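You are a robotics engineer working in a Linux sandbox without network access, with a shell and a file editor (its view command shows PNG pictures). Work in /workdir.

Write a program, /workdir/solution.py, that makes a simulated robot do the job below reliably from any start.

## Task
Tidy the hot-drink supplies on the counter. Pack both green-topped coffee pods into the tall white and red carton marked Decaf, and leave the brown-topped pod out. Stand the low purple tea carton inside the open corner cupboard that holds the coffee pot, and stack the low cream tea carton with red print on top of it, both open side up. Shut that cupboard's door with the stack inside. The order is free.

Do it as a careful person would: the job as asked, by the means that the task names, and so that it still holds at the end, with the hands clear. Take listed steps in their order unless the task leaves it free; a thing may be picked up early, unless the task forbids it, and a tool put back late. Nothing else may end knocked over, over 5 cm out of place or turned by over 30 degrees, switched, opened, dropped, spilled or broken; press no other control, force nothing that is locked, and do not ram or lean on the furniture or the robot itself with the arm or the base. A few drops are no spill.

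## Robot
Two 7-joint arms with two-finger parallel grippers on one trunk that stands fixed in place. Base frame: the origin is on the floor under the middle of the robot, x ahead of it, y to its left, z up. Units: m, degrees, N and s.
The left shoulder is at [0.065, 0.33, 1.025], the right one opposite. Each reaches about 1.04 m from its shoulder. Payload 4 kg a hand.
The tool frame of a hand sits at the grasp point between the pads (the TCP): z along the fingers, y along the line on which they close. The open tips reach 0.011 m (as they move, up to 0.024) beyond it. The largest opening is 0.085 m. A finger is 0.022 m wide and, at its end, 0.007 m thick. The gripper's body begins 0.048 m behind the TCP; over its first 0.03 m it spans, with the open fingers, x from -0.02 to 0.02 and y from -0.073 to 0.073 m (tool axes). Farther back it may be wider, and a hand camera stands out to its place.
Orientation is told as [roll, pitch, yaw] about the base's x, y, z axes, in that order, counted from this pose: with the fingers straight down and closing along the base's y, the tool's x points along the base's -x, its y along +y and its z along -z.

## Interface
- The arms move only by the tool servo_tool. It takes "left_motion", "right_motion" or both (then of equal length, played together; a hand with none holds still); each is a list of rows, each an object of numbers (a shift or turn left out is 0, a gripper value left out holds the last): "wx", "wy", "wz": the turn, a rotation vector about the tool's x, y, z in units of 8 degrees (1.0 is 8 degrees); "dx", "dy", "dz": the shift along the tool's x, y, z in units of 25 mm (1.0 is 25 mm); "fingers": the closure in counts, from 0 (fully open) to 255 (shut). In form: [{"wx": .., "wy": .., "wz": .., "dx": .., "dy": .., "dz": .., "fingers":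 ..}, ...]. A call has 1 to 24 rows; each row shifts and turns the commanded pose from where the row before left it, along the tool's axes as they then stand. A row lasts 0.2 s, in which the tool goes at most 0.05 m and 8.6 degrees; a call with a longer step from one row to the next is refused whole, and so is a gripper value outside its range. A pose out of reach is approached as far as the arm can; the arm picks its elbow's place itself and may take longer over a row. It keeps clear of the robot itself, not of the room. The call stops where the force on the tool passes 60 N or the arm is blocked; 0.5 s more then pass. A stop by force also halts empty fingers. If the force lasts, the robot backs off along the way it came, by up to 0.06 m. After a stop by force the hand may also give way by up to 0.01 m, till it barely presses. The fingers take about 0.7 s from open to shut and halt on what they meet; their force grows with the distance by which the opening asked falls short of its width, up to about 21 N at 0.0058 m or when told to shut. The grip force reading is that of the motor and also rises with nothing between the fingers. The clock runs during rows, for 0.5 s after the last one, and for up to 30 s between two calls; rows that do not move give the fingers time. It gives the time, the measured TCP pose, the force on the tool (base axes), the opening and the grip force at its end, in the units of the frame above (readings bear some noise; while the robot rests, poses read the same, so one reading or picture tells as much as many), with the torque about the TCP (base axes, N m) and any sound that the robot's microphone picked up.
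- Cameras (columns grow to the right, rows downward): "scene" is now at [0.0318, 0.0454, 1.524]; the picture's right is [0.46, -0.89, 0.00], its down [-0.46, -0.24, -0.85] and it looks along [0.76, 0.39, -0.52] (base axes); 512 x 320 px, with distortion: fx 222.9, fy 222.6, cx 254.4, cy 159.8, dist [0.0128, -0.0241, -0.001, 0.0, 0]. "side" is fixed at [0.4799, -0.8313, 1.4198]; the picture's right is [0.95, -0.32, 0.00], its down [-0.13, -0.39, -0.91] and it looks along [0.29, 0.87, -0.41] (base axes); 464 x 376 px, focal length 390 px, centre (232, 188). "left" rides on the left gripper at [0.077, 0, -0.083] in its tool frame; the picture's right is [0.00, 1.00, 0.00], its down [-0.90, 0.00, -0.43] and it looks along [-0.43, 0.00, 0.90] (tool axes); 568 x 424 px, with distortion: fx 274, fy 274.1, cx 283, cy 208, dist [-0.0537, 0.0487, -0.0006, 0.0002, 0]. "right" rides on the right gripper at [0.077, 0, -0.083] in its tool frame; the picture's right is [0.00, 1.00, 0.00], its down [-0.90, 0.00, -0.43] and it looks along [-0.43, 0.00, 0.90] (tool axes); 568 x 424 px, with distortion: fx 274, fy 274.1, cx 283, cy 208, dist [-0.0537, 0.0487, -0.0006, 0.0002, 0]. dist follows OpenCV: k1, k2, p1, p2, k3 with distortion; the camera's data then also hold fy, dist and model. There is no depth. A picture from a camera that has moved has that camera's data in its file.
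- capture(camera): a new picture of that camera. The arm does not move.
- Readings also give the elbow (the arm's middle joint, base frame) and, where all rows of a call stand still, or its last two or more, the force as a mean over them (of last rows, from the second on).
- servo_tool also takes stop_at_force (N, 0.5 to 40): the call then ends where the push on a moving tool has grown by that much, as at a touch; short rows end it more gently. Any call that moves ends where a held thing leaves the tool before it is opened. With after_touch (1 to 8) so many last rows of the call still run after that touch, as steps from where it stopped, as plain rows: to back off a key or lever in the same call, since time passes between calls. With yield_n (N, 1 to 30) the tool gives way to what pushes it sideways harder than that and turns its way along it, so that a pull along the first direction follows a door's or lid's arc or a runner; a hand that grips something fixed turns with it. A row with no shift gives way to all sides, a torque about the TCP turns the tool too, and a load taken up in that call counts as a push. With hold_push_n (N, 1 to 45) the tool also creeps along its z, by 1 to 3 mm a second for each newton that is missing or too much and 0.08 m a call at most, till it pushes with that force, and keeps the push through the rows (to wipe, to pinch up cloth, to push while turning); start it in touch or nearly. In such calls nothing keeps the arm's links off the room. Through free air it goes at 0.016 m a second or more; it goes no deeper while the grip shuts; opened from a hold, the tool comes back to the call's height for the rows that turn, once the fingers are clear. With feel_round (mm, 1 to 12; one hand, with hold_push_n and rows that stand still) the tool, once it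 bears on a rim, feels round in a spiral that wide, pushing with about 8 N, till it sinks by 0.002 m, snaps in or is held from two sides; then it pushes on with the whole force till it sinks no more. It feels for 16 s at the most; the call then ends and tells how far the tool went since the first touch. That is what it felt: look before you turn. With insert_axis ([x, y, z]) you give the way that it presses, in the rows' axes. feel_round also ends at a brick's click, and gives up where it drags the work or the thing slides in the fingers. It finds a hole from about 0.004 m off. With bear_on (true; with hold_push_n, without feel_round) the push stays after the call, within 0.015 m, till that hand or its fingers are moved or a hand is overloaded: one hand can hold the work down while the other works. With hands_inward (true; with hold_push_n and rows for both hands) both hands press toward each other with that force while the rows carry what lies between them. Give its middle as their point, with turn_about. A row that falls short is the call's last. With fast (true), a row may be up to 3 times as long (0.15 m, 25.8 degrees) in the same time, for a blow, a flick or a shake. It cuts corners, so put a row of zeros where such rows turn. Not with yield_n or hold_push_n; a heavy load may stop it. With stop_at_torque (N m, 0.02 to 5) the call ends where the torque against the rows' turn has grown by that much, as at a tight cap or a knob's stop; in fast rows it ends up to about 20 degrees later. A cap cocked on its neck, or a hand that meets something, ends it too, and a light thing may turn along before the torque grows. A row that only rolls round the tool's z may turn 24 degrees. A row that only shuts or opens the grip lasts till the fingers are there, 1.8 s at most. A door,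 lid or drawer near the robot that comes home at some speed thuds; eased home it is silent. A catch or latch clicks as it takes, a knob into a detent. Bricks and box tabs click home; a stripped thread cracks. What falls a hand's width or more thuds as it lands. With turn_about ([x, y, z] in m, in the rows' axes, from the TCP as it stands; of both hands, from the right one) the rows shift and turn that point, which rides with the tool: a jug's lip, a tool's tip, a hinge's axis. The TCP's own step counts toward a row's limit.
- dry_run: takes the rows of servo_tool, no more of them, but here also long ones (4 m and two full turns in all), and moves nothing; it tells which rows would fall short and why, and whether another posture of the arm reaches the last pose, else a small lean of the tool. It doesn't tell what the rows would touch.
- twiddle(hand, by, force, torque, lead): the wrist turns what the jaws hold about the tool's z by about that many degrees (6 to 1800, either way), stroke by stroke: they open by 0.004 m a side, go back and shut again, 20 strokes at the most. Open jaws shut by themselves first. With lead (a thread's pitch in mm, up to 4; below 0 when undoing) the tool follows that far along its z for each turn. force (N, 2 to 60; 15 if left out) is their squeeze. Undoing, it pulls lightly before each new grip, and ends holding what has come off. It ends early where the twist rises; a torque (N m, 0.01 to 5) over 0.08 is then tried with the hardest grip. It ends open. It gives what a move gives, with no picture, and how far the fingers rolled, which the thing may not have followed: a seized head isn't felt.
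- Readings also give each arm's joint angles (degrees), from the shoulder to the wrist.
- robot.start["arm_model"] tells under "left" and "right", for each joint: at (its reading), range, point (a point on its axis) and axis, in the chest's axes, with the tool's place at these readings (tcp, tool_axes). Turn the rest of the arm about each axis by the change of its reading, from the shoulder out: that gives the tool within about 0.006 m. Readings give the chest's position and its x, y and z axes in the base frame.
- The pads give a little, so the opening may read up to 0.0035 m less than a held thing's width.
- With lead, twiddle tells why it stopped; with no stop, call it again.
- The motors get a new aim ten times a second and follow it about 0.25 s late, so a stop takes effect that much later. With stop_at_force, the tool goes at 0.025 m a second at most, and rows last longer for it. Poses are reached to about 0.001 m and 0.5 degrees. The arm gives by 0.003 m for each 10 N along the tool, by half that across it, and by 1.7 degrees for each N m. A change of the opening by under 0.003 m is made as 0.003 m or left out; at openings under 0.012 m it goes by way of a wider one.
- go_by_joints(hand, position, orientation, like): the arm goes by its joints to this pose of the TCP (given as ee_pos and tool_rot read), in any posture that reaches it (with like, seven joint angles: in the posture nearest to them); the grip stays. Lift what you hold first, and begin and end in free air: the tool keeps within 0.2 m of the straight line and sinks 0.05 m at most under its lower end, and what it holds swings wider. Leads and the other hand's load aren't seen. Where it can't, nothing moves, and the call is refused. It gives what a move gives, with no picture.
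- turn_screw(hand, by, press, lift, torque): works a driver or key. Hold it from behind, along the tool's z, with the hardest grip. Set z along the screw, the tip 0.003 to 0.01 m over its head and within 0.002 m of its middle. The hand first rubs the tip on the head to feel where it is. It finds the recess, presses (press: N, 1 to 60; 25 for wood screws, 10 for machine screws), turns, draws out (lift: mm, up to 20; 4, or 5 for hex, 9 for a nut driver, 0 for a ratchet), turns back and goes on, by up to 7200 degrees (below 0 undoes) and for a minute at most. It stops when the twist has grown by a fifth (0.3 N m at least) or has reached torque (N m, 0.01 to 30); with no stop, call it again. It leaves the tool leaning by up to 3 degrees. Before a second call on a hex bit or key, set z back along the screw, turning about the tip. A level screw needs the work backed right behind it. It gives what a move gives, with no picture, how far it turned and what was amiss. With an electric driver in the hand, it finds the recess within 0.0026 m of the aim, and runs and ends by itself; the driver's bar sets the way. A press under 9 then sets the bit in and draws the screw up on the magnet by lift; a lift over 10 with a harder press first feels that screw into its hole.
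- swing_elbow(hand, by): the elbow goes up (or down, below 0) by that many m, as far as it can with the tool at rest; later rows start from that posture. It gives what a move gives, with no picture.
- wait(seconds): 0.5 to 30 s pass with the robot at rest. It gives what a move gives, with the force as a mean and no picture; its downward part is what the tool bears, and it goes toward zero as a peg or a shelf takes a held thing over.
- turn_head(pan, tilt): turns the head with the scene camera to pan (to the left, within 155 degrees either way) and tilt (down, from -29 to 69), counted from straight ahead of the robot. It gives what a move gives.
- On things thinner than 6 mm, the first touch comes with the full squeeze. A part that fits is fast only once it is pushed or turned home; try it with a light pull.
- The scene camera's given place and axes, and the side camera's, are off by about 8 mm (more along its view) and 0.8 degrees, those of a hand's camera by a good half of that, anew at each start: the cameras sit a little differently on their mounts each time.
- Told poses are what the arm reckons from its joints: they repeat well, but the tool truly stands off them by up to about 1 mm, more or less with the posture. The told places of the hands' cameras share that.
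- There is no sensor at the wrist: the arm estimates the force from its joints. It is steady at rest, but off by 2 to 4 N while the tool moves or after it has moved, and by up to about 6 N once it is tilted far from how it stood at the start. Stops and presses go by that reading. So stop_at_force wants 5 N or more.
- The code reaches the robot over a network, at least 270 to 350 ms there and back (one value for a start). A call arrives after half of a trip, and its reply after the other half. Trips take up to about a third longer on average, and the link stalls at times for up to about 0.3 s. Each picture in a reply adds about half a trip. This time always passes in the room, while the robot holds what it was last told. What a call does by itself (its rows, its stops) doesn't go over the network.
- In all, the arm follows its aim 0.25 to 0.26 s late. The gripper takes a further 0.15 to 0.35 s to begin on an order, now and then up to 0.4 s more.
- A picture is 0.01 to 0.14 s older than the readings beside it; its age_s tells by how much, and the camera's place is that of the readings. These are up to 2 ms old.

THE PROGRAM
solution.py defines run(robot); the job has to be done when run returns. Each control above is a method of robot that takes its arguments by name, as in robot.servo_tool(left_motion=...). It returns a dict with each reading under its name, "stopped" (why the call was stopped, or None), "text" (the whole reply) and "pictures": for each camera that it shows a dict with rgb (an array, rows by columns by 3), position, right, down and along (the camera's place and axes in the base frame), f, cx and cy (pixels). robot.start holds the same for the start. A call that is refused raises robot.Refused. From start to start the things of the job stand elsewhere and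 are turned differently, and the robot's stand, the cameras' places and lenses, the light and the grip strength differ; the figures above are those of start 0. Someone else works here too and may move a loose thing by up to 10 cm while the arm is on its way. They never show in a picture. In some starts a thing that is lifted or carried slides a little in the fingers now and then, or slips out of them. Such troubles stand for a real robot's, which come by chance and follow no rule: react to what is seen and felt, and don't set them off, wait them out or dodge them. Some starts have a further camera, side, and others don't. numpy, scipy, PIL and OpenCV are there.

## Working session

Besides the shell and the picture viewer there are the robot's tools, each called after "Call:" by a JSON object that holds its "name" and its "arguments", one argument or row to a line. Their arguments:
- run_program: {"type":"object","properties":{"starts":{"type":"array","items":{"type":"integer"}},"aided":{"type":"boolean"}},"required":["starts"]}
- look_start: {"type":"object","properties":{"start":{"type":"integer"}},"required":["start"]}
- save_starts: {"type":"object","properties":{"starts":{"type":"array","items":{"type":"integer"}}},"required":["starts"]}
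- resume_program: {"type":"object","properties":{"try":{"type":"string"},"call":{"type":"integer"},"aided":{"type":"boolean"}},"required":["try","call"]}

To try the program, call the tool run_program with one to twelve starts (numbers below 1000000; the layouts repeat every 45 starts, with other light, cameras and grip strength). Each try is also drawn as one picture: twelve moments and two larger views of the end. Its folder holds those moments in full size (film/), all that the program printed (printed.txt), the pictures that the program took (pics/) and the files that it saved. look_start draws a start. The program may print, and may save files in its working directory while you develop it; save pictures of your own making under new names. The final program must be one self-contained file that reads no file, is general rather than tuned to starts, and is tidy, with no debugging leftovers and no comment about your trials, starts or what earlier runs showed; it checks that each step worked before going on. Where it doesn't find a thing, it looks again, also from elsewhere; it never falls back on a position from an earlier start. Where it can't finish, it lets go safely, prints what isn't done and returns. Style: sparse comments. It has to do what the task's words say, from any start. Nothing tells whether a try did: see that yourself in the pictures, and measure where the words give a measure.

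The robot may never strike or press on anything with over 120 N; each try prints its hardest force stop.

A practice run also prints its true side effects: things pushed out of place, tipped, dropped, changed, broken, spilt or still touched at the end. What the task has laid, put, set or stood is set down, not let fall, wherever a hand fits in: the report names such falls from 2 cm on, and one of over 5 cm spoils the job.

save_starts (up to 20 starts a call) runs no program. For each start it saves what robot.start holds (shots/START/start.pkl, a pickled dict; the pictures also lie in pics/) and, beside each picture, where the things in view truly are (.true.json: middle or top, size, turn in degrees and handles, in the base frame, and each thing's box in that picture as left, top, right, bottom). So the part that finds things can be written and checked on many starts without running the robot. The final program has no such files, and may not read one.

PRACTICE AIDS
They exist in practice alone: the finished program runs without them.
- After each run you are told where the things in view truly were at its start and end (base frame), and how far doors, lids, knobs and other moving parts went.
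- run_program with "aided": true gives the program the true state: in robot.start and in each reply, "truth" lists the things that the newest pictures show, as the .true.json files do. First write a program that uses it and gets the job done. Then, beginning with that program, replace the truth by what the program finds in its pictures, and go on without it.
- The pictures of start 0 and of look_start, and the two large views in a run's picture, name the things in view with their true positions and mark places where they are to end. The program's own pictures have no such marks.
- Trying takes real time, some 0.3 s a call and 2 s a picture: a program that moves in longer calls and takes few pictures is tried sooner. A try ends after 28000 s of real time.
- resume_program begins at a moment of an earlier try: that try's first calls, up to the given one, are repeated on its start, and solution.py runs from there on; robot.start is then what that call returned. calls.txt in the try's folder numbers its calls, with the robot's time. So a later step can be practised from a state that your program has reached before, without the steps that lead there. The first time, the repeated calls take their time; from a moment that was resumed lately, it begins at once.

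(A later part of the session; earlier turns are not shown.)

```bash
cd /workdir; cat src/e_plan.py
```

```text
@dataclass
class Grip:
    tool: Pose
    jaws: float
    widths: tuple
    cost: float


@dataclass
class Way:
    """Poses to pass in straight legs; the postures at the first and the last, on the way there, and planned to follow."""
    poses: list
    cost: float
    aim: object = None
    first: np.ndarray = None
    last: np.ndarray = None
    spaces: list = None
    margin: float = 0.0
    path: np.ndarray = None
    sequel: np.ndarray = None


@dataclass
class Hold:
    """The thing's pose in the tool's frame: as it was taken, as last seen, and as it will be once it stands level."""
    hand: str
    thing: Thing
    grip: Grip
    marks: Wire
    taken: Pose
    seen: Pose
    seat: Pose


@dataclass
class Stroke:
    """A push with shut fingers on the door's outer face; slants are the fingers' angles to its normal."""
    start: float
    end: float
    radius: float
    height: float
    pitch: float
    roll: float
    slants: tuple

    def pose(self, room, angle, gap=0.0):
        door = room.door(angle)
        slant = np.interp(angle, (self.end, self.start), self.slants[::-1])
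        R = aim(door.yaw + np.pi / 2 + slant, self.pitch, self.roll)
        tips = hand_balls(0)[-4:] * (1, 0, 1, 1) + (0, 0, 0, 0.002)
        reach = (tips[:, :3] @ R.T @ door.R[:, 1] + tips[:, 3]).max()
        return Pose(door((self.radius, DOOR_FACES[0] - reach - gap, self.height)), R)


def ahead_of(tool):
    """The level direction in which the hand faces."""
    return np.cross(UP, tool.R[:, 1]) / np.linalg.norm(tool.R[:2, 1])


def spun(pose, about, angle):
    R = turn(UP * angle)
    return Pose(about + R @ (pose.p - about), R @ pose.R)


def pick_poses(tool):
    """Stand-off, above the grip, the grip, lifted."""
    return [tool.shifted(0.075 * UP - 0.04 * ahead_of(tool)), tool.shifted(0.055 * UP), tool, tool.shifted(LIFT * UP)]


def pod_grips(pod, shoulder):
    """At the top of a pod that stands on either end; along or across one that lies."""
    facing, axis = bearing(pod.pose.p - shoulder), pod.pose.R[:, 2]
    if abs(axis[2]) > 0.7:
        swerves, height = np.radians(np.arange(-100, 101, 20)), 0.02
    else:
        swerves, height = wrap(bearing(axis) - facing + np.radians([0, 90, 180, 270])), 0.009
    grips = []
    for swerve, pitch in itertools.product(swerves, np.radians([88, 74, 60, 48, 38, 28, 20])):
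        R = aim(facing + swerve, pitch)
        grips.append(Grip(Pose(pod.pose.p + height * UP - 0.005 * R[:, 2], R), 0.078, (0.03, 0.052),
                          0.3 * abs(pitch - 1.0) + 0.1 * abs(swerve)))
    return grips


def width_grips(carton):
    """Across the carton near one end, with the palm just clear of its rim."""
    grips = []
    for end, pitch in itertools.product((0, np.pi), np.radians([25, 32, 39, 46, 55, 70, 88])):
        yaw, below = carton.pose.yaw + end, 0.027
        inward = min(0.07, (0.033 - below * np.sin(pitch)) / np.cos(pitch))
        at = carton.top - below * UP + (inward - TEA_SIZE[0] / 2) * heading(yaw)
        grips.append(Grip(Pose(at, aim(yaw, pitch)), FULL_OPENING, (0.05, 0.068), 0.5 * abs(pitch - 0.68)))
    return grips


def wall_grips(carton):
    """On an end wall, with one finger inside the carton."""
    grips = []
    for end, side, pitch in itertools.product((-1, 1), (-1, 1), np.radians([30, 45, 60, 80])):
        yaw = carton.pose.yaw + side * np.pi / 2
        below = np.interp(pitch, np.radians([30, 45, 80]), (-0.004, 0, 0.006))
        at = carton.top + end * 0.066 * heading(carton.pose.yaw) - below * UP - 0.004 * np.cos(pitch) * heading(yaw)
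        lean = turn(-0.09 * end * heading(carton.pose.yaw + np.pi / 2))
        grips.append(Grip(Pose(at, lean @ aim(yaw, pitch)), 0.04, (0.001, 0.008), 0.8 + 0.8 * abs(pitch - 1.0)))
    return grips


class Planner:
    """Chooses grips, postures and routes among the furniture and the things as they were last seen."""

    def __init__(self, body, scene):
        self.body, self.scene = body, scene
        self.rests, self.parkings = {}, {}

    def space(self, hand, jaws, without=(), load=(), door=None, actual=False):
        """Unless actual, the other arm is taken to have gone to its rest."""
        room, other = self.scene.room, other_hand(hand)
        arm = self.body.arms[other].blocks(self.body.posture(other) if actual else self.rests[other])
        furniture = np.array(room.blocks() + room.door_blocks(door))
        furniture[:, -1] += 0 if self.scene.finder else 0.015
        loose = [thing.block() for thing in self.scene.things if thing not in without] + self.scene.unknown
        return Space(self.body.arms[hand], [*furniture, *arm], loose, jaws, load)

    def firm_grips(self, thing, hand):
        return pod_grips(thing, self.body.arms[hand].shoulder) if thing.is_pod else width_grips(thing)

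    def any_grips(self, thing, hand):
        return self.firm_grips(thing, hand) + ([] if thing.is_pod else wall_grips(thing))

    def feasible(self, hand, ways, spaces, near, seeds=10, margin=0.004):
        """The ways that the arm can follow, cheapest first; spaces holds the room for each leg."""
        arm = self.body.arms[hand]
        first, index = arm.postures([way.poses[0] for way in ways], near, seeds) if ways else ((), ())
        if not len(first):
            return []
        q, least, strain = first, spaces[0].room(first), arm.strain(first)
        for leg, space in enumerate([None, *spaces][:len(ways[0].poses)]):
            if leg:
                q, room, tight = space.track(q, [[ways[i].poses[leg]] for i in index])
                least, strain = np.minimum(least, room), np.maximum(strain, tight)
            good = (least > margin) & (strain < 1.1)
            if not good.any():
                return []
            first, index, q, least, strain = first[good], index[good], q[good], least[good], strain[good]
        cost = 1.5 * strain + 40 * np.maximum(0, 0.02 - least) + 0.08 * abs(first - near).sum(1)
        found = [Way(ways[i].poses, ways[i].cost + c, ways[i].aim, a, b, spaces, margin)
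                 for i, c, a, b in zip(index, cost, first, q)]
        return sorted(found, key=lambda way: way.cost)

    def works_from(self, hand, way, q):
        """Whether the way can also be followed from this posture at its first pose."""
        found = self.feasible(hand, [way], way.spaces, q, 1, 0.6 * way.margin)
        return bool(found) and abs(found[0].first - q).max() < 0.1 and (way.sequel is None or abs(way.first - q).max() < 0.9)

    def choose_rests(self):
        for hand, side in zip(HANDS, (0.33, -0.42)):
            ways = [Way([Pose((x, side + y, z), aim(0, np.radians(pitch)))], abs(x - 0.31) + abs(y))
                    for x in (0.26, 0.31, 0.36) for y in (-0.06, 0, 0.06) for z in (1.25, 1.3) for pitch in (65, 85)]
            space = self.space(hand, FULL_OPENING, actual=True)
            found = self.feasible(hand, ways, [space], self.body.posture(hand), 6, 0.05)
            self.rests[hand] = found[0].first if found else self.body.posture(hand)
            self.parkings[hand] = found[:1]

    def viewpoints(self, hand, target, facing, distance, pitch):
        ways = []
        for swerve, dip, back in itertools.product((-0.6, -0.3, 0, 0.3, 0.6), (-0.25, 0, 0.25, 0.5), (0, 0.07, 0.14)):
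            R = aim(facing + swerve, pitch + dip)
            ways.append(Way([Pose(target - R @ ((distance + back) * SIGHT + CAMERA_AT), R)], 1.5 * abs(swerve) + abs(dip) + 2 * back))
        return self.feasible(hand, ways, [self.space(hand, FULL_OPENING)], self.body.posture(hand), 6, 0.04)

    def picks(self, hand, thing, grips):
        found = []
        for jaws in {grip.jaws for grip in grips}:
            ways = [Way(pick_poses(grip.tool), grip.cost, grip) for grip in grips if grip.jaws == jaws]
            found += self.feasible(hand, ways, [self.space(hand, jaws, [thing])] * 3, self.body.posture(hand))
        return sorted(found, key=lambda way: way.cost)

    def places(self, hand, thing, tool, goal, near, instead_of=None):
        """Ways to bring the thing, held by a tool at that pose, to the goal."""
        held, load = thing.pose.inv() * tool, thing.balls(tool)
        ways = [Way(goal.poses(spot * held), cost, spot) for spot, cost in goal.spots(thing)]
        bare = self.space(hand, goal.jaws, [thing, instead_of, goal.support])
        ways = self.feasible(hand, ways, [self.space(hand, goal.jaws, [thing, instead_of], load), bare, bare], near, 6)
        for way in ways:
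            way.cost += 0.6 * (abs(way.first - near).max() > 2.2)
        return sorted(ways, key=lambda way: way.cost)

    def carry(self, hand, thing, tool, q0, q1):
        """A route that keeps the thing upright and over the worktop, and low for as long as there is room."""
        arm, middle = self.body.arms[hand], tool.inv()(thing.pose.p)
        space = self.space(hand, FULL_OPENING, [thing], thing.balls(tool))

        def over(p, R):
            return self.scene.room.inset(p + R @ middle) > 0.01

        end, descent = arm.pose(q1), [q1]
        for pose in end.steps_to(end.shifted(min(0, arm.pose(q0).p[2] - end.p[2]) * UP), 0.015, 1):
            q, error = arm.solve(pose.p, pose.R, descent[-1], 4)
            if error[0] > 1e-3 or space.room(q)[0] < 0.015 or arm.strain(q)[0] > 0.9:
                break
            descent.append(q[0])
        for rise in [descent[::-1]] * (len(descent) > 3) + [[q1]]:
            path = space.route(q0, rise[0], 0.015, tool.R.T @ UP, over)
            if path is not None:
                return space, np.vstack([path, *rise])
        return space, None

    def transfer(self, thing, grips_for, goal, tries=8):
        """The cheapest hand and pick from which the thing can also be brought to the goal."""
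        options = [(way.cost, hand, way) for hand in HANDS if goal.within_reach(self.body.arms[hand])
                   for way in self.picks(hand, thing, grips_for(thing, hand))]
        plans, hopeless = [], set()
        for cost, hand, pick in sorted(options, key=lambda option: option[0]):
            tool = pick.aim.tool
            kind = (hand, round(tool.R[2, 2], 2), pick.aim.jaws, 0 if thing.is_pod else id(pick.aim))
            if kind in hopeless:
                continue
            if len(plans) >= tries or plans and cost > min(plan[0] for plan in plans):
                break
            places = self.places(hand, thing, tool, goal, pick.last)
            if not places:
                hopeless.add(kind)
            plans += [(cost + place.cost, hand, pick, place) for place in places[:1]]
        for cost, hand, pick, place in sorted(plans, key=lambda plan: plan[0]):
            pick.path = self.space(hand, pick.aim.jaws).route(self.body.posture(hand), pick.first, 0.02)
            if pick.path is not None and self.carry(hand, thing, pick.aim.tool, pick.last, place.first)[1] is not None:
                pick.sequel = place.first
                return hand, pick
        return None

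    def free_spots(self, thing, xs, ys, yaws):
        """Upright poses on the worktop that leave room round the thing."""
        room, others = self.scene.room, [other.block() for other in self.scene.besides(thing)]
        shape = Thing(thing.kind, Pose.flat(0, 0, 0)).balls(Pose.flat(0, 0, 0))
        spots = [room.worktop * Pose.flat(x, y, yaw, COUNTER_Z + thing.size[2] / 2) for x in xs for y in ys for yaw in yaws]
        gaps = clearance(others + room.door_blocks(), np.array([spot(shape[:, :3]) for spot in spots]), shape[:, 3])
        return [(spot, 5 * max(0, 0.1 - gap)) for spot, gap in zip(spots, gaps)
                if gap > 0.035 and room.inset(spot(shape[:, :3])).min() > 0.04]

    def refuges(self, thing):
        """Places to set down a held thing, the nearer the better."""
        spots = self.free_spots(thing, (0.1, 0.17, 0.24), np.arange(-0.56, 0.2, 0.08), np.radians(np.arange(0, 180, 30)))
        return sorted(((spot, cost + np.linalg.norm(spot.p - thing.pose.p)) for spot, cost in spots), key=lambda s: s[1])[:60]

    def free_below(self, thing):
        room, points = self.scene.room, thing.pose(SHAPES[thing.kind].points)
        points[:, 2] = SHELF_Z + 0.005
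        blocks = [other.block() for other in self.scene.besides(thing)] + room.door_blocks()
        return room.inset(points).min() > 0.005 and clearance(blocks, points, 0) > 0.015

    def stations(self, thing, goal):
        """Places on the worktop from which a hand can take the thing on to its goal."""
        standing = Thing(thing.kind, Pose.flat(*thing.pose.p[:2], 0, COUNTER_Z + thing.size[2] / 2))
        finishes = []
        for hand in HANDS:
            for grip in {round(grip.tool.R[2, 2], 2): grip for grip in self.firm_grips(standing, hand)}.values():
                places = self.places(hand, standing, grip.tool, goal, self.rests[hand], thing)
                finishes += [(grip.cost + place.cost, hand, grip, place.first) for place in places[:1]]
        if not finishes:
            return []
        _, hand, grip, near = min(finishes, key=lambda finish: finish[0])
        spots = self.free_spots(thing, (0.1, 0.17, 0.24), np.arange(-0.52, 0.06, 0.08), np.radians(np.arange(0, 360, 20)))
        ways = [Way(pick_poses(spot * standing.pose.inv() * grip.tool), cost, spot) for spot, cost in spots]
        best = {}
        for way in self.feasible(hand, ways, [self.space(hand, grip.jaws, [thing])] * 3, near, 3, 0.015):
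            best.setdefault(id(way.aim), (way.aim, way.cost))
        return list(best.values())[:40]

    def stack_headings(self):
        """Headings for the lower carton that leave a hand room to set the upper one on it."""
        cupboard, headings = self.scene.room.cupboard, []
        for swerve in np.radians([-24, -12, 0, 12, 24]):
            upper = Thing("cream", cupboard * Pose.flat(*STACK_SPOT, swerve, SHELF_Z + 1.5 * TEA_SIZE[2]))
            ways = [Way(OnShelf(self.scene, []).poses(grip.tool), 0) for grip in width_grips(upper)[:2]]
            if any(self.feasible(hand, ways, [self.space(hand, FULL_OPENING, self.scene.things)] * 3, self.rests[hand], 10, 0.012)
                   for hand in HANDS):
                headings.append(swerve)
        return headings or [0]

    def door_stroke(self):
        """The hand and way that push the door shut, or else a good part of the way."""
        room = self.scene.room
        start, options = room.door_angle, []
        for end in (0, 0.45 * start):
            angles = np.linspace(start, end, 2 + int((start - end) / 0.15))
            ways = []
            for spot, pitch, roll, *slants in itertools.product(((0.34, 1.06), (0.34, 1.12), (0.275, 0.99)), (0.2, 0.5, 0.65, 0.8),
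                                                                (0, 0.8, 1.57, -1.57), (0, 0.5, 1.0, 1.2), (-0.45, 0, 0.3)):
                stroke = Stroke(start, end, *spot, pitch, roll, slants)
                poses = [stroke.pose(room, start, 0.04), *(stroke.pose(room, angle) for angle in angles), stroke.pose(room, end, 0.06)]
                ways.append(Way(poses, 0.2 * np.abs(slants).sum() + 3 * (0.34 - spot[0]) + 0.8 * (end > 0), stroke))
            for hand in HANDS:
                spaces = [self.space(hand, 0, door=angle - 0.08) for angle in (*angles, end)]
                options += [(hand, way) for way in self.feasible(hand, ways, spaces, self.body.posture(hand), 6, 0.006)]
        for hand, way in sorted(options, key=lambda option: option[1].cost)[:40]:
            way.path = self.space(hand, 0).route(self.body.posture(hand), way.first, 0.012)
            if way.path is not None:
                return hand, way
        raise Failed("there is no way to push the door")
```

```bash
cd /workdir; cat src/c1_view.py src/c3_finder.py; cat dev_run.py
```

```text
def blur(image, sigma):
    return cv2.GaussianBlur(image, (0, 0), sigma)


class Grid:
    """A level raster over a frame: rows along its x, columns along its y."""

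    def __init__(self, frame, xs, ys, cell):
        self.frame, self.cell, self.low = frame, cell, np.array([xs[0], ys[0]])
        self.shape = (int((xs[1] - xs[0]) / cell), int((ys[1] - ys[0]) / cell))

    def points(self, z, cells=None):
        cells = np.moveaxis(np.indices(self.shape), 0, -1) if cells is None else np.asarray(cells)
        return self.frame(np.concatenate([self.low + cells * self.cell, np.full((*cells.shape[:-1], 1), z)], -1))

    def cells(self, points):
        return (self.frame.inv()(points)[..., :2] - self.low) / self.cell

    def fill(self, corners):
        outline = np.int32(np.round(self.cells(corners)[:, ::-1] * 16))
        return cv2.fillPoly(np.zeros(self.shape, np.uint8), [outline], 1, shift=4) > 0


class View:
    """One picture with its camera; mount is the camera's estimated shift and turn on its bracket."""

    def __init__(self, camera, picture, mount, balls):
        self.camera, self.mount = camera, mount
        self.pixels = np.array(picture["rgb"], np.uint8)
        axes = np.column_stack([picture["right"], picture["down"], picture["along"]])
        self.told = Pose(picture["position"], Rotation.from_matrix(axes).as_matrix())
        self.focal = np.array([picture["f"], picture.get("fy", picture["f"])])
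        self.centre = np.array([picture["cx"], picture["cy"]])
        self.dist = np.array(picture.get("dist", np.zeros(5)), float)
        self.clear = self.unhidden(balls)
        self.fields, self.agreement = {}, None

    @property
    def rgb(self):
        return np.float32(self.pixels)

    @property
    def pose(self):
        return self.told * Pose(self.mount[:3], turn(self.mount[3:]))

    def project(self, points):
        local = self.pose.inv()(points)
        depth = np.maximum(local[..., 2], 1e-3)
        x, y = local[..., 0] / depth, local[..., 1] / depth
        r = np.minimum(x * x + y * y, 2.2)
        k1, k2, p1, p2, k3 = self.dist
        gain = 1 + r * (k1 + r * (k2 + r * k3))
        bent = np.stack([x * gain + p2 * (r + 2 * x * x) + 2 * p1 * x * y,
                         y * gain + p1 * (r + 2 * y * y) + 2 * p2 * x * y], -1)
        return np.where(local[..., 2:] > 1e-3, np.clip(bent * self.focal + self.centre, -1e4, 1e4), -1e4)

    def sights(self, pixels):
        """Lines of sight in the camera's own axes."""
        K = np.array([[self.focal[0], 0, self.centre[0]], [0, self.focal[1], self.centre[1]], [0, 0, 1]])
        flat = cv2.undistortPointsIter(np.float64(pixels).reshape(-1, 1, 2), K, self.dist, None, None, (3, 20, 1e-8))
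        return np.c_[flat[:, 0], np.ones(len(flat))]

    def onto(self, pixels, z):
        pose = self.pose
        rays = self.sights(pixels) @ pose.R.T
        return pose.p + rays * (z - pose.p[2]) / np.minimum(rays[:, 2:], -1e-3)

    def unhidden(self, balls):
        """The pixels that the robot itself does not cover."""
        rows, columns = self.pixels.shape[:2]
        rays = self.sights(np.moveaxis(np.mgrid[2:rows:4, 2:columns:4][::-1], 0, -1))
        rays /= np.linalg.norm(rays, axis=1, keepdims=True)
        centres = self.pose.inv()(balls[:, :3])
        beyond = (centres ** 2).sum(1) - balls[:, 3] ** 2
        hit = (rays @ centres[beyond > 0].T > np.sqrt(beyond[beyond > 0])).any(1)
        hidden = cv2.resize(np.float32(hit.reshape(len(range(2, rows, 4)), -1)), (columns, rows)) > 0.3
        if self.camera in HANDS:
            grey = blur(self.rgb.mean(2), 1.5)
            dark = cv2.morphologyEx(np.uint8(grey < 0.42 * np.percentile(grey, 75)), cv2.MORPH_OPEN, np.ones((9, 9)))
            near = cv2.dilate(np.uint8(hidden), np.ones((41, 41)))
            hidden |= cv2.dilate(dark & near, np.ones((7, 7))) > 0
        clear = np.zeros((rows, columns), np.uint8)
        clear[2:-2, 2:-2] = ~hidden[2:-2, 2:-2]
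        return clear

    def cover(self, points, border):
        """The pixels of the body that spans these points, and those round it."""
        outline = cv2.convexHull(np.int32(self.project(points)))
        return cv2.polylines(cv2.fillPoly(np.zeros_like(self.clear), [outline], 1), [outline], True, 1, 2 * border + 1) > 0

    def hide(self, points):
        self.clear[self.cover(points, 4)] = 0
        self.fields, self.agreement = {}, None

    @staticmethod
    def at(image, pixels):
        flat = np.float32(pixels).reshape(-1, 2)
        rows = np.resize(flat, (len(flat) // 1000 + 1, 1000, 2))
        values = cv2.remap(image, rows, None, cv2.INTER_LINEAR).reshape(-1, *image.shape[2:])
        return values[:len(flat)].reshape(np.shape(pixels)[:-1] + image.shape[2:])

    def sees(self, points):
        return self.at(self.clear, self.project(points)) > 0

    def plan(self, grid, z):
        """The picture as it would lie on the level z, and where it shows that level."""
        pixels = self.project(grid.points(z))
        return self.at(self.rgb, pixels), self.at(np.float32(self.clear), pixels) > 0.9

    @cached_property
    def colours(self):
        """Masks of the colours that tell the things apart, after taking out the camera's cast."""
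        soft = blur(self.rgb, 0.7)
        r, g, b = np.moveaxis(soft, 2, 0)
        stone = (self.clear > 0) & (r > b) & (r < 1.35 * g) & (r < 1.9 * b) & (g > 60) & (r < 245)
        gain = np.median(soft[stone] / g[stone][:, None], 0) if stone.sum() > 3000 else GRANITE_TINT
        r, g, b = np.moveaxis(soft * np.float32(np.clip(GRANITE_TINT / gain, 0.85, 1.2)), 2, 0) + 4
        masks = dict(green=(g > 1.06 * r + 6) & (g > 1.04 * b) & (g > 30),
                     brown=(r > 1.4 * g) & (g > 1.15 * b) & (r < 3.2 * g) & (r > 45),
                     purple=(b > 1.3 * g) & (r > 1.1 * g) & (b > 0.95 * r),
                     white=(abs(blur(b, 2) / blur(r, 2) - 0.99) < 0.11) & (g > 60))
        return {name: np.uint8(mask) for name, mask in masks.items()}

    def edges(self, sigma):
        """A blurred field of doubled edge direction, in which speckle averages out, and what is in clear sight."""
        if not self.fields:
            soft = blur(np.sqrt(self.rgb + 4), 0.8)
            gx, gy = (cv2.Sobel(soft, cv2.CV_32F, *order, scale=1 / 8) for order in ((1, 0), (0, 1)))
            xx, yy, xy = (gx * gx).sum(2), (gy * gy).sum(2), (gx * gy).sum(2)
            scale = self.clear / (cv2.dilate(xx + yy, np.ones((5, 5))) + 0.12)
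            self.fields[0] = np.float16(np.dstack([(xx - yy) * scale, 2 * xy * scale]))
        sigma = min((0.6, 1.5, 3, 6, 12), key=lambda level: abs(np.log(level / sigma)))
        if sigma not in self.fields:
            field = blur(np.float32(self.fields[0]), sigma) * max(1, 0.8 * sigma)
            self.fields[sigma] = np.int16(np.dstack([field, self.clear]) / EDGE_UNIT)
        return self.fields[sigma]


def speckle(image, shown, sigma):
    """Strength of spots, as against plain faces and straight edges."""
    grey = blur(np.log(image.mean(2) + 12), 0.7)
    inner = np.float32(cv2.erode(np.uint8(shown), np.ones((5, 5))))
    gx, gy = (cv2.Sobel(grey, cv2.CV_32F, *order, scale=1 / 8) * inner for order in ((1, 0), (0, 1)))
    size = np.hypot(gx, gy) + 0.03
    weight = blur(inner, sigma) + 1e-3
    xx, yy, xy = (blur(a * b / size ** 2, sigma) / weight for a, b in ((gx, gx), (gy, gy), (gx, gy)))
    return np.sqrt(np.maximum(0, xx + yy - np.hypot(xx - yy, 2 * xy))), inner > 0


def stances(kind, tumbled):
    """The ways in which a thing can rest, each as its tilt, its middle's height and the headings to try."""
    if kind not in ("green", "brown"):
        size = DECAF_SIZE if kind == "decaf" else TEA_SIZE
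        return [(np.eye(3), size[2] / 2, np.arange(0, 90 if kind == "decaf" else 180, 7.5))]
    if not tumbled:
        return [(np.eye(3), POD_SIZE[2] / 2, [0])]
    return [(turn((np.pi, 0, 0)), POD_SIZE[2] / 2, [0]), (turn((0, np.radians(80), 0)), 0.021, np.arange(0, 360, 15))]


def imprint(view, thing):
    """The edges that the view shows on the thing, laid onto its faces."""
    field, inside = EDGE_UNIT * view.edges(1.5), view.cover(thing.outline, 2)
    strength = np.hypot(field[..., 0], field[..., 1]) * inside * cv2.erode(view.clear, np.ones((5, 5)))
    crests = np.where(field[..., 0] > 0.1, cv2.dilate(strength, np.ones((1, 9))), cv2.dilate(strength, np.ones((9, 1))))
    rows, columns = np.nonzero((strength == crests) & (strength > 0.15))
    if len(rows) < 40:
        raise Failed(f"the {thing.name} cannot be made out between the fingers")
    strongest = np.argsort(-strength[rows, columns])[:1200:4]
    rows, columns = rows[strongest], columns[strongest]
    across = np.arctan2(field[rows, columns, 1], field[rows, columns, 0]) / 2
    pixels, along = np.c_[columns, rows], 2 * np.c_[-np.sin(across), np.cos(across)]
    camera, half = thing.pose.inv() * view.pose, thing.size / 2 * (0.96, 0.9, 1)
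    rays = view.sights(pixels) @ camera.R.T
    crossings = np.sort([(side * half - camera.p) / rays for side in (-1, 1)], 0)
    near, far = crossings[0].max(1), crossings[1].min(1)
    hollow = (abs(camera.p + near[:, None] * rays)[:, :2] < half[:2] - 0.009).all(1) & (not thing.is_pod)
    depth = np.where(hollow, far, near)[:, None]
    return Wire(zip(*(camera(view.sights(pixels + side * along) * depth) for side in (-1, 1))), 1)


def track(marks, view, tool, seat):
    """Where an imprinted thing now sits between the fingers, in which it can slide and pivot; and how well that fits."""
    fits = []
    for pivot in (0, 0.15, -0.15, 0.3, -0.3, 0.45, -0.45):
        pivoted = Pose((0, 0, 0), turn((0, pivot, 0))) * seat
        local = pivoted.inv()
        shifts, turns = (local.R * (0.004, 0.0015, 0.004)).T, (local.R * (0.015, 0.06, 0.015)).T
        freedom = np.block([[shifts, np.zeros((3, 3))], [np.cross(local.p, turns), turns]])
        pose, score = marks.fit([view], tool * pivoted, freedom, count=200, trust=0.2)
        fits.append((tool.inv() * pose, score - (0.05 if pivot else 0)))
    return max(fits, key=lambda fit: fit[1])


class Finder:
    """Lays the things' shapes over pictures and judges how well they fit."""

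    def __init__(self, room):
        self.room, self.granite = room, Granite(room)

    def unobstructed(self, thing, views, others, part=0.0):
        """The views that take in more than this part of the thing, with little in front of it."""
        blocks = self.room.blocks() + self.room.door_blocks() + [other.block() for other in others]
        points, share = thing.pose(SHAPES[thing.kind].walls[::5, :3]), np.linspace(0.1, 1, 50)[:, None]
        return [view for view in views for shown in [points[view.sees(points)]] if len(shown) > part * len(points)
                and (clearance(blocks, view.pose.p + share * (shown[:, None] - view.pose.p), 0) > -0.008).mean() > 0.4 + part / 2]

    def evidence(self, thing, views):
        """The length of its edges in sight, and the shares of them that fit, of its colour and of bare worktop."""
        shape, pose = SHAPES[thing.kind], thing.pose
        found, shown = shape.match(views, pose.p[None], pose.R[None], 0.6).sum((1, 2))
        skin, tint = (shape.top, thing.kind) if thing.is_pod else (shape.walls, "purple")
        points, core = pose(skin[:, :3]), pose(0.7 * shape.walls[:, :3])
        tinted, bare = [], []
        for view in views:
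            towards = view.pose.p - points
            facing = (towards * (skin[:, 3:] @ pose.R.T)).sum(1) > 0.15 * np.linalg.norm(towards, axis=1)
            tinted += list(view.at(view.colours[tint], view.project(points))[facing & view.sees(points)])
            bare += list(self.granite.bare(view, core)[view.sees(core)])
        return shown, found / (shown + 40), np.mean(tinted) if len(tinted) > 8 else None, np.sum(bare) / (len(bare) + 5)

    def merit(self, thing, views, expected):
        """Above zero if the pictures show the thing at its pose, below if they show that it is not there."""
        shown, fit, colour, bare = self.evidence(thing, views)
        outline = (fit * (shown + 40) - 0.16 * shown) / np.sqrt(shown + 150) - 8 * max(0, bare - 0.25)
        if colour is None:
            return outline
        tint = -20 * max(0, colour - 0.1) if thing.kind in ("cream", "decaf") else min(2.5, 12 * (colour - 0.3))
        # Glare can bleach a thing, so a clear outline is enough where one was expected; nowhere else.
        if expected and outline > SURE:
            return outline + max(0, tint)
        return min(0, outline + tint) if tint < -2 else outline + tint

    def refit(self, thing, views, others, trust=0.0):
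        """The thing where it fits best near its pose, with its merit."""
        views = self.unobstructed(thing, views, others)
        if not views:
            return thing, 0
        freedom = sliding(thing.pose, 0.005, 0 if thing.is_pod and abs(thing.pose.R[2, 2]) > 0.9 else 0.07)
        fitted = Thing(thing.kind, SHAPES[thing.kind].fit(views, thing.pose, freedom, trust=trust)[0])
        overlaps = clearance([other.block() for other in others], fitted.pose.p[None], 0) < 0.008
        return fitted, -9 if overlaps else self.merit(fitted, views, trust > 0)

    def spots(self, region):
        """Points on the worktop and on the cupboard's shelf, within a region (centre, radius) if one is given."""
        worktop = Grid(self.room.worktop, (-0.45, 0.58), (-0.73, 0.5), 0.007)
        outline = self.room.worktop(np.c_[WORKTOP_OUTLINE, np.zeros(len(WORKTOP_OUTLINE))])
        levels = [worktop.points(COUNTER_Z)[worktop.fill(outline)],
                  Grid(self.room.cupboard, (0, 0.25), (-0.15, 0.15), 0.007).points(SHELF_Z).reshape(-1, 3)]
        return [points[np.linalg.norm((points - region[0])[:, :2], axis=1) < region[1]] if region else points for points in levels]

    def guesses(self, kind, views, others, spots, stance):
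        """The likeliest poses among those that neither bare worktop nor another thing rules out."""
        shape, (tilt, height, headings) = SHAPES[kind], stance
        blocks = [other.block() for other in others]

        def solid(points):
            return ~np.any([self.granite.bare(view, points) for view in views], 0)

        spots = spots + height * UP
        spots = spots[solid(spots) & np.any([view.sees(spots) for view in views], 0) & (clearance(blocks, spots[:, None], 0) > 0.012)]
        core, ranked = 0.7 * shape.walls[::7, :3], []
        if tilt[2, 2] > 0.9:
            skin, tints = shape.top[::4, :3], [view.colours.get(kind) for view in views]
        else:
            skin, tints = core, [view.colours["white"].copy() for view in views]
            for (view, tint), other in itertools.product(zip(views, tints), others):
                tint[view.cover(other.outline, 2)] = 0
        for R in turn(np.radians(headings)[:, None] * UP) @ tilt:
            p = spots[solid(spots[:, None] + core @ R.T).mean(1) > 0.7] if len(spots) else spots
            if len(p):
                found, shown = shape.match(views, p, np.tile(R, (len(p), 1, 1)), 3).sum(1)
                gain = found - 0.04 * shown
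                if kind in ("green", "brown"):
                    gain += 60 * sum(view.at(tint, view.project(p[:, None] + skin @ R.T)).mean(1) for view, tint in zip(views, tints))
                ranked += [(gain[i], Pose(p[i], R)) for i in np.argsort(-gain)[:200]]
        kept = []
        for _, pose in sorted(ranked, key=lambda guess: -guess[0])[:600]:
            if len(kept) < 5 and all(shift > 0.02 or twist > 0.4 for shift, twist in map(pose.gap, kept)):
                kept.append(pose)
        return kept

    def search(self, kind, views, others, region=None, tumbled=False):
        """The best find of a thing of this kind, with its merit."""
        finds = [(None, 0)]
        for spots in self.spots(region):
            for stance in stances(kind, tumbled) if len(spots) and max(merit for _, merit in finds) < 3 * SURE else ():
                finds += [self.refit(Thing(kind, pose), views, others) for pose in self.guesses(kind, views, others, spots, stance)]
        return max(finds, key=lambda find: find[1])


import pickle, time, traceback
np.set_printoptions(precision=3,suppress=True,linewidth=200)
class Cut(BaseException): pass
CUT=[];LOG=[];T0=time.time();TRUE=[[]];NOW=[0]
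KIND={'decaf coffee pod':'green','dark roast coffee pod':'brown','coffee pod box':'decaf','tea box':'tea'}
def tlist(r):
    T=r.get('truth') or []
    return T['things'] if isinstance(T,dict) else T
def say(*a): print('[%d t%.0f r%.0f]'%(len(LOG),NOW[0],time.time()-T0),*a,flush=True)
def err(th,T=None):
    c=[t for t in (T or TRUE[0]) if KIND.get(t['name'])==('tea' if th.kind in('purple','cream') else th.kind)]
    if not c: return '?'
    t=min(c,key=lambda t:np.linalg.norm(th.pose.p-t['centre']))
    return 'e%s'%np.int32(np.round((th.pose.p-t['centre'])*1000))+('' if th.is_pod else '%.0f'%wrap(np.degrees(th.pose.yaw)-t['yaw'],90))+(' tilt%d'%t['tilt'] if t['tilt']>2 else '')
def hook(cls,name,after):
    f=getattr(cls,name)
    def g(s,*a,**k):
        r=f(s,*a,**k);after(s,r,*a,**k);return r
    setattr(cls,name,g)
def _call(s,r,control,**a):
    LOG.append((control,dict(r)|{'args':a}));NOW[0]=r.get('t') or NOW[0]
    if control=='capture': TRUE[0]=tlist(r)
    if time.time()-T0>2400 and not CUT: CUT.append(1);raise Cut()
    if r.get('heard'): say('   heard',r['heard'])
hook(Body,'call',_call)
def _room(s,r,*a):
    g=[t for t in tlist(s.body.robot.start) if t['name']=='appliance garage']
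    if g:
        yaw=np.radians(g[0]['yaw']+90);c=np.array(g[0]['top'])-0.19*heading(yaw);d=Pose.flat(c[0],c[1],yaw).inv()*s.room.cupboard
        say('room e',(d.p[:2]*1000).round(),'%.1f'%np.degrees(d.yaw))
hook(Scene,'settle_room',_room)
def _stock(s,r,views,n):
    T=[t for c,r in LOG[-70:] if c=='capture' for t in tlist(r)]
    say('stock',len(views),'views;','; '.join('%s %s %s'%(t.kind,s.room.worktop.inv()(t.pose.p).round(2),err(t,T) if T else '') for t in s.things))
hook(Scene,'take_stock',_stock)
LAST=[0]
def _rl(s,r,views,th):
    LAST[0]=r[1]
    if r[1]<SURE: say('   low merit',th.kind,'%.1f'%r[1],err(th))
hook(Scene,'relocate',_rl)
def _fu(s,r,views,th,refine=True):
    say('   follow',th.kind,'m%.1f'%LAST[0],err(th),'MOVED' if r else '')
hook(Scene,'follow_up',_fu)
hook(Scene,'watch',lambda s,r,*a:r and say('   WATCH',[(t.kind,err(t)) for t in s.things]))
_track=track
def track(*a):
    r=_track(*a);LAST[0]=r[1];LAST.append(np.degrees(r[0].gap(a[3])[1]));return r
hook(Handler,'check_hold',lambda s,r,**k:say('   hold','s%.2f'%LAST[0],err(s.held.thing),'F%.0f'%s.body.grip_force(s.held.hand),'slid %.0f turned %.0f'%(1000*s.held.taken.gap(s.held.seen)[0],np.degrees(s.held.taken.gap(s.held.seen)[1]))))
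hook(Handler,'squeeze',lambda s,r,h,g:say('   squeeze',s.body.opening(h),s.body.grip_force(h)))
hook(Handler,'descend',lambda s,r,*a:say('   descend',r and round(r*1000)))
def _nm(s,r,todo):
    if r: say('move',r[0].name,type(r[1]).__name__,r[2][0],round(np.degrees(np.arcsin(-r[2][1].aim.tool.R[2,2]))),r[2][1].aim.jaws,'%.2f'%r[2][1].cost)
    elif todo: say('no move',[t.name for t,_ in todo])
hook(Job,'next_move',_nm)
hook(Planner,'door_stroke',lambda s,r:say('door',r[0],np.round([r[1].aim.end,r[1].aim.pitch,r[1].aim.roll,*r[1].aim.slants],2)))
hook(Job,'push_door',lambda s,r:say('door at %.1f'%np.degrees(s.scene.room.door_angle)))
hook(Scene,'door_angle',lambda s,r,v:say('door seen',r))
def _tr(s,r,h,way,space,path,bj):
    if not r: say('   travel missed',h,LOG[-1][0],LOG[-1][1].get('stopped'))
hook(Mover,'travel',_tr)
_run=run
def run(robot):
    try: _run(robot)
    except Cut: say('CUT')
    finally:
        say('end');pickle.dump(robot.start,open('start.pkl','wb'));pickle.dump(LOG,open('log.pkl','wb'))
```

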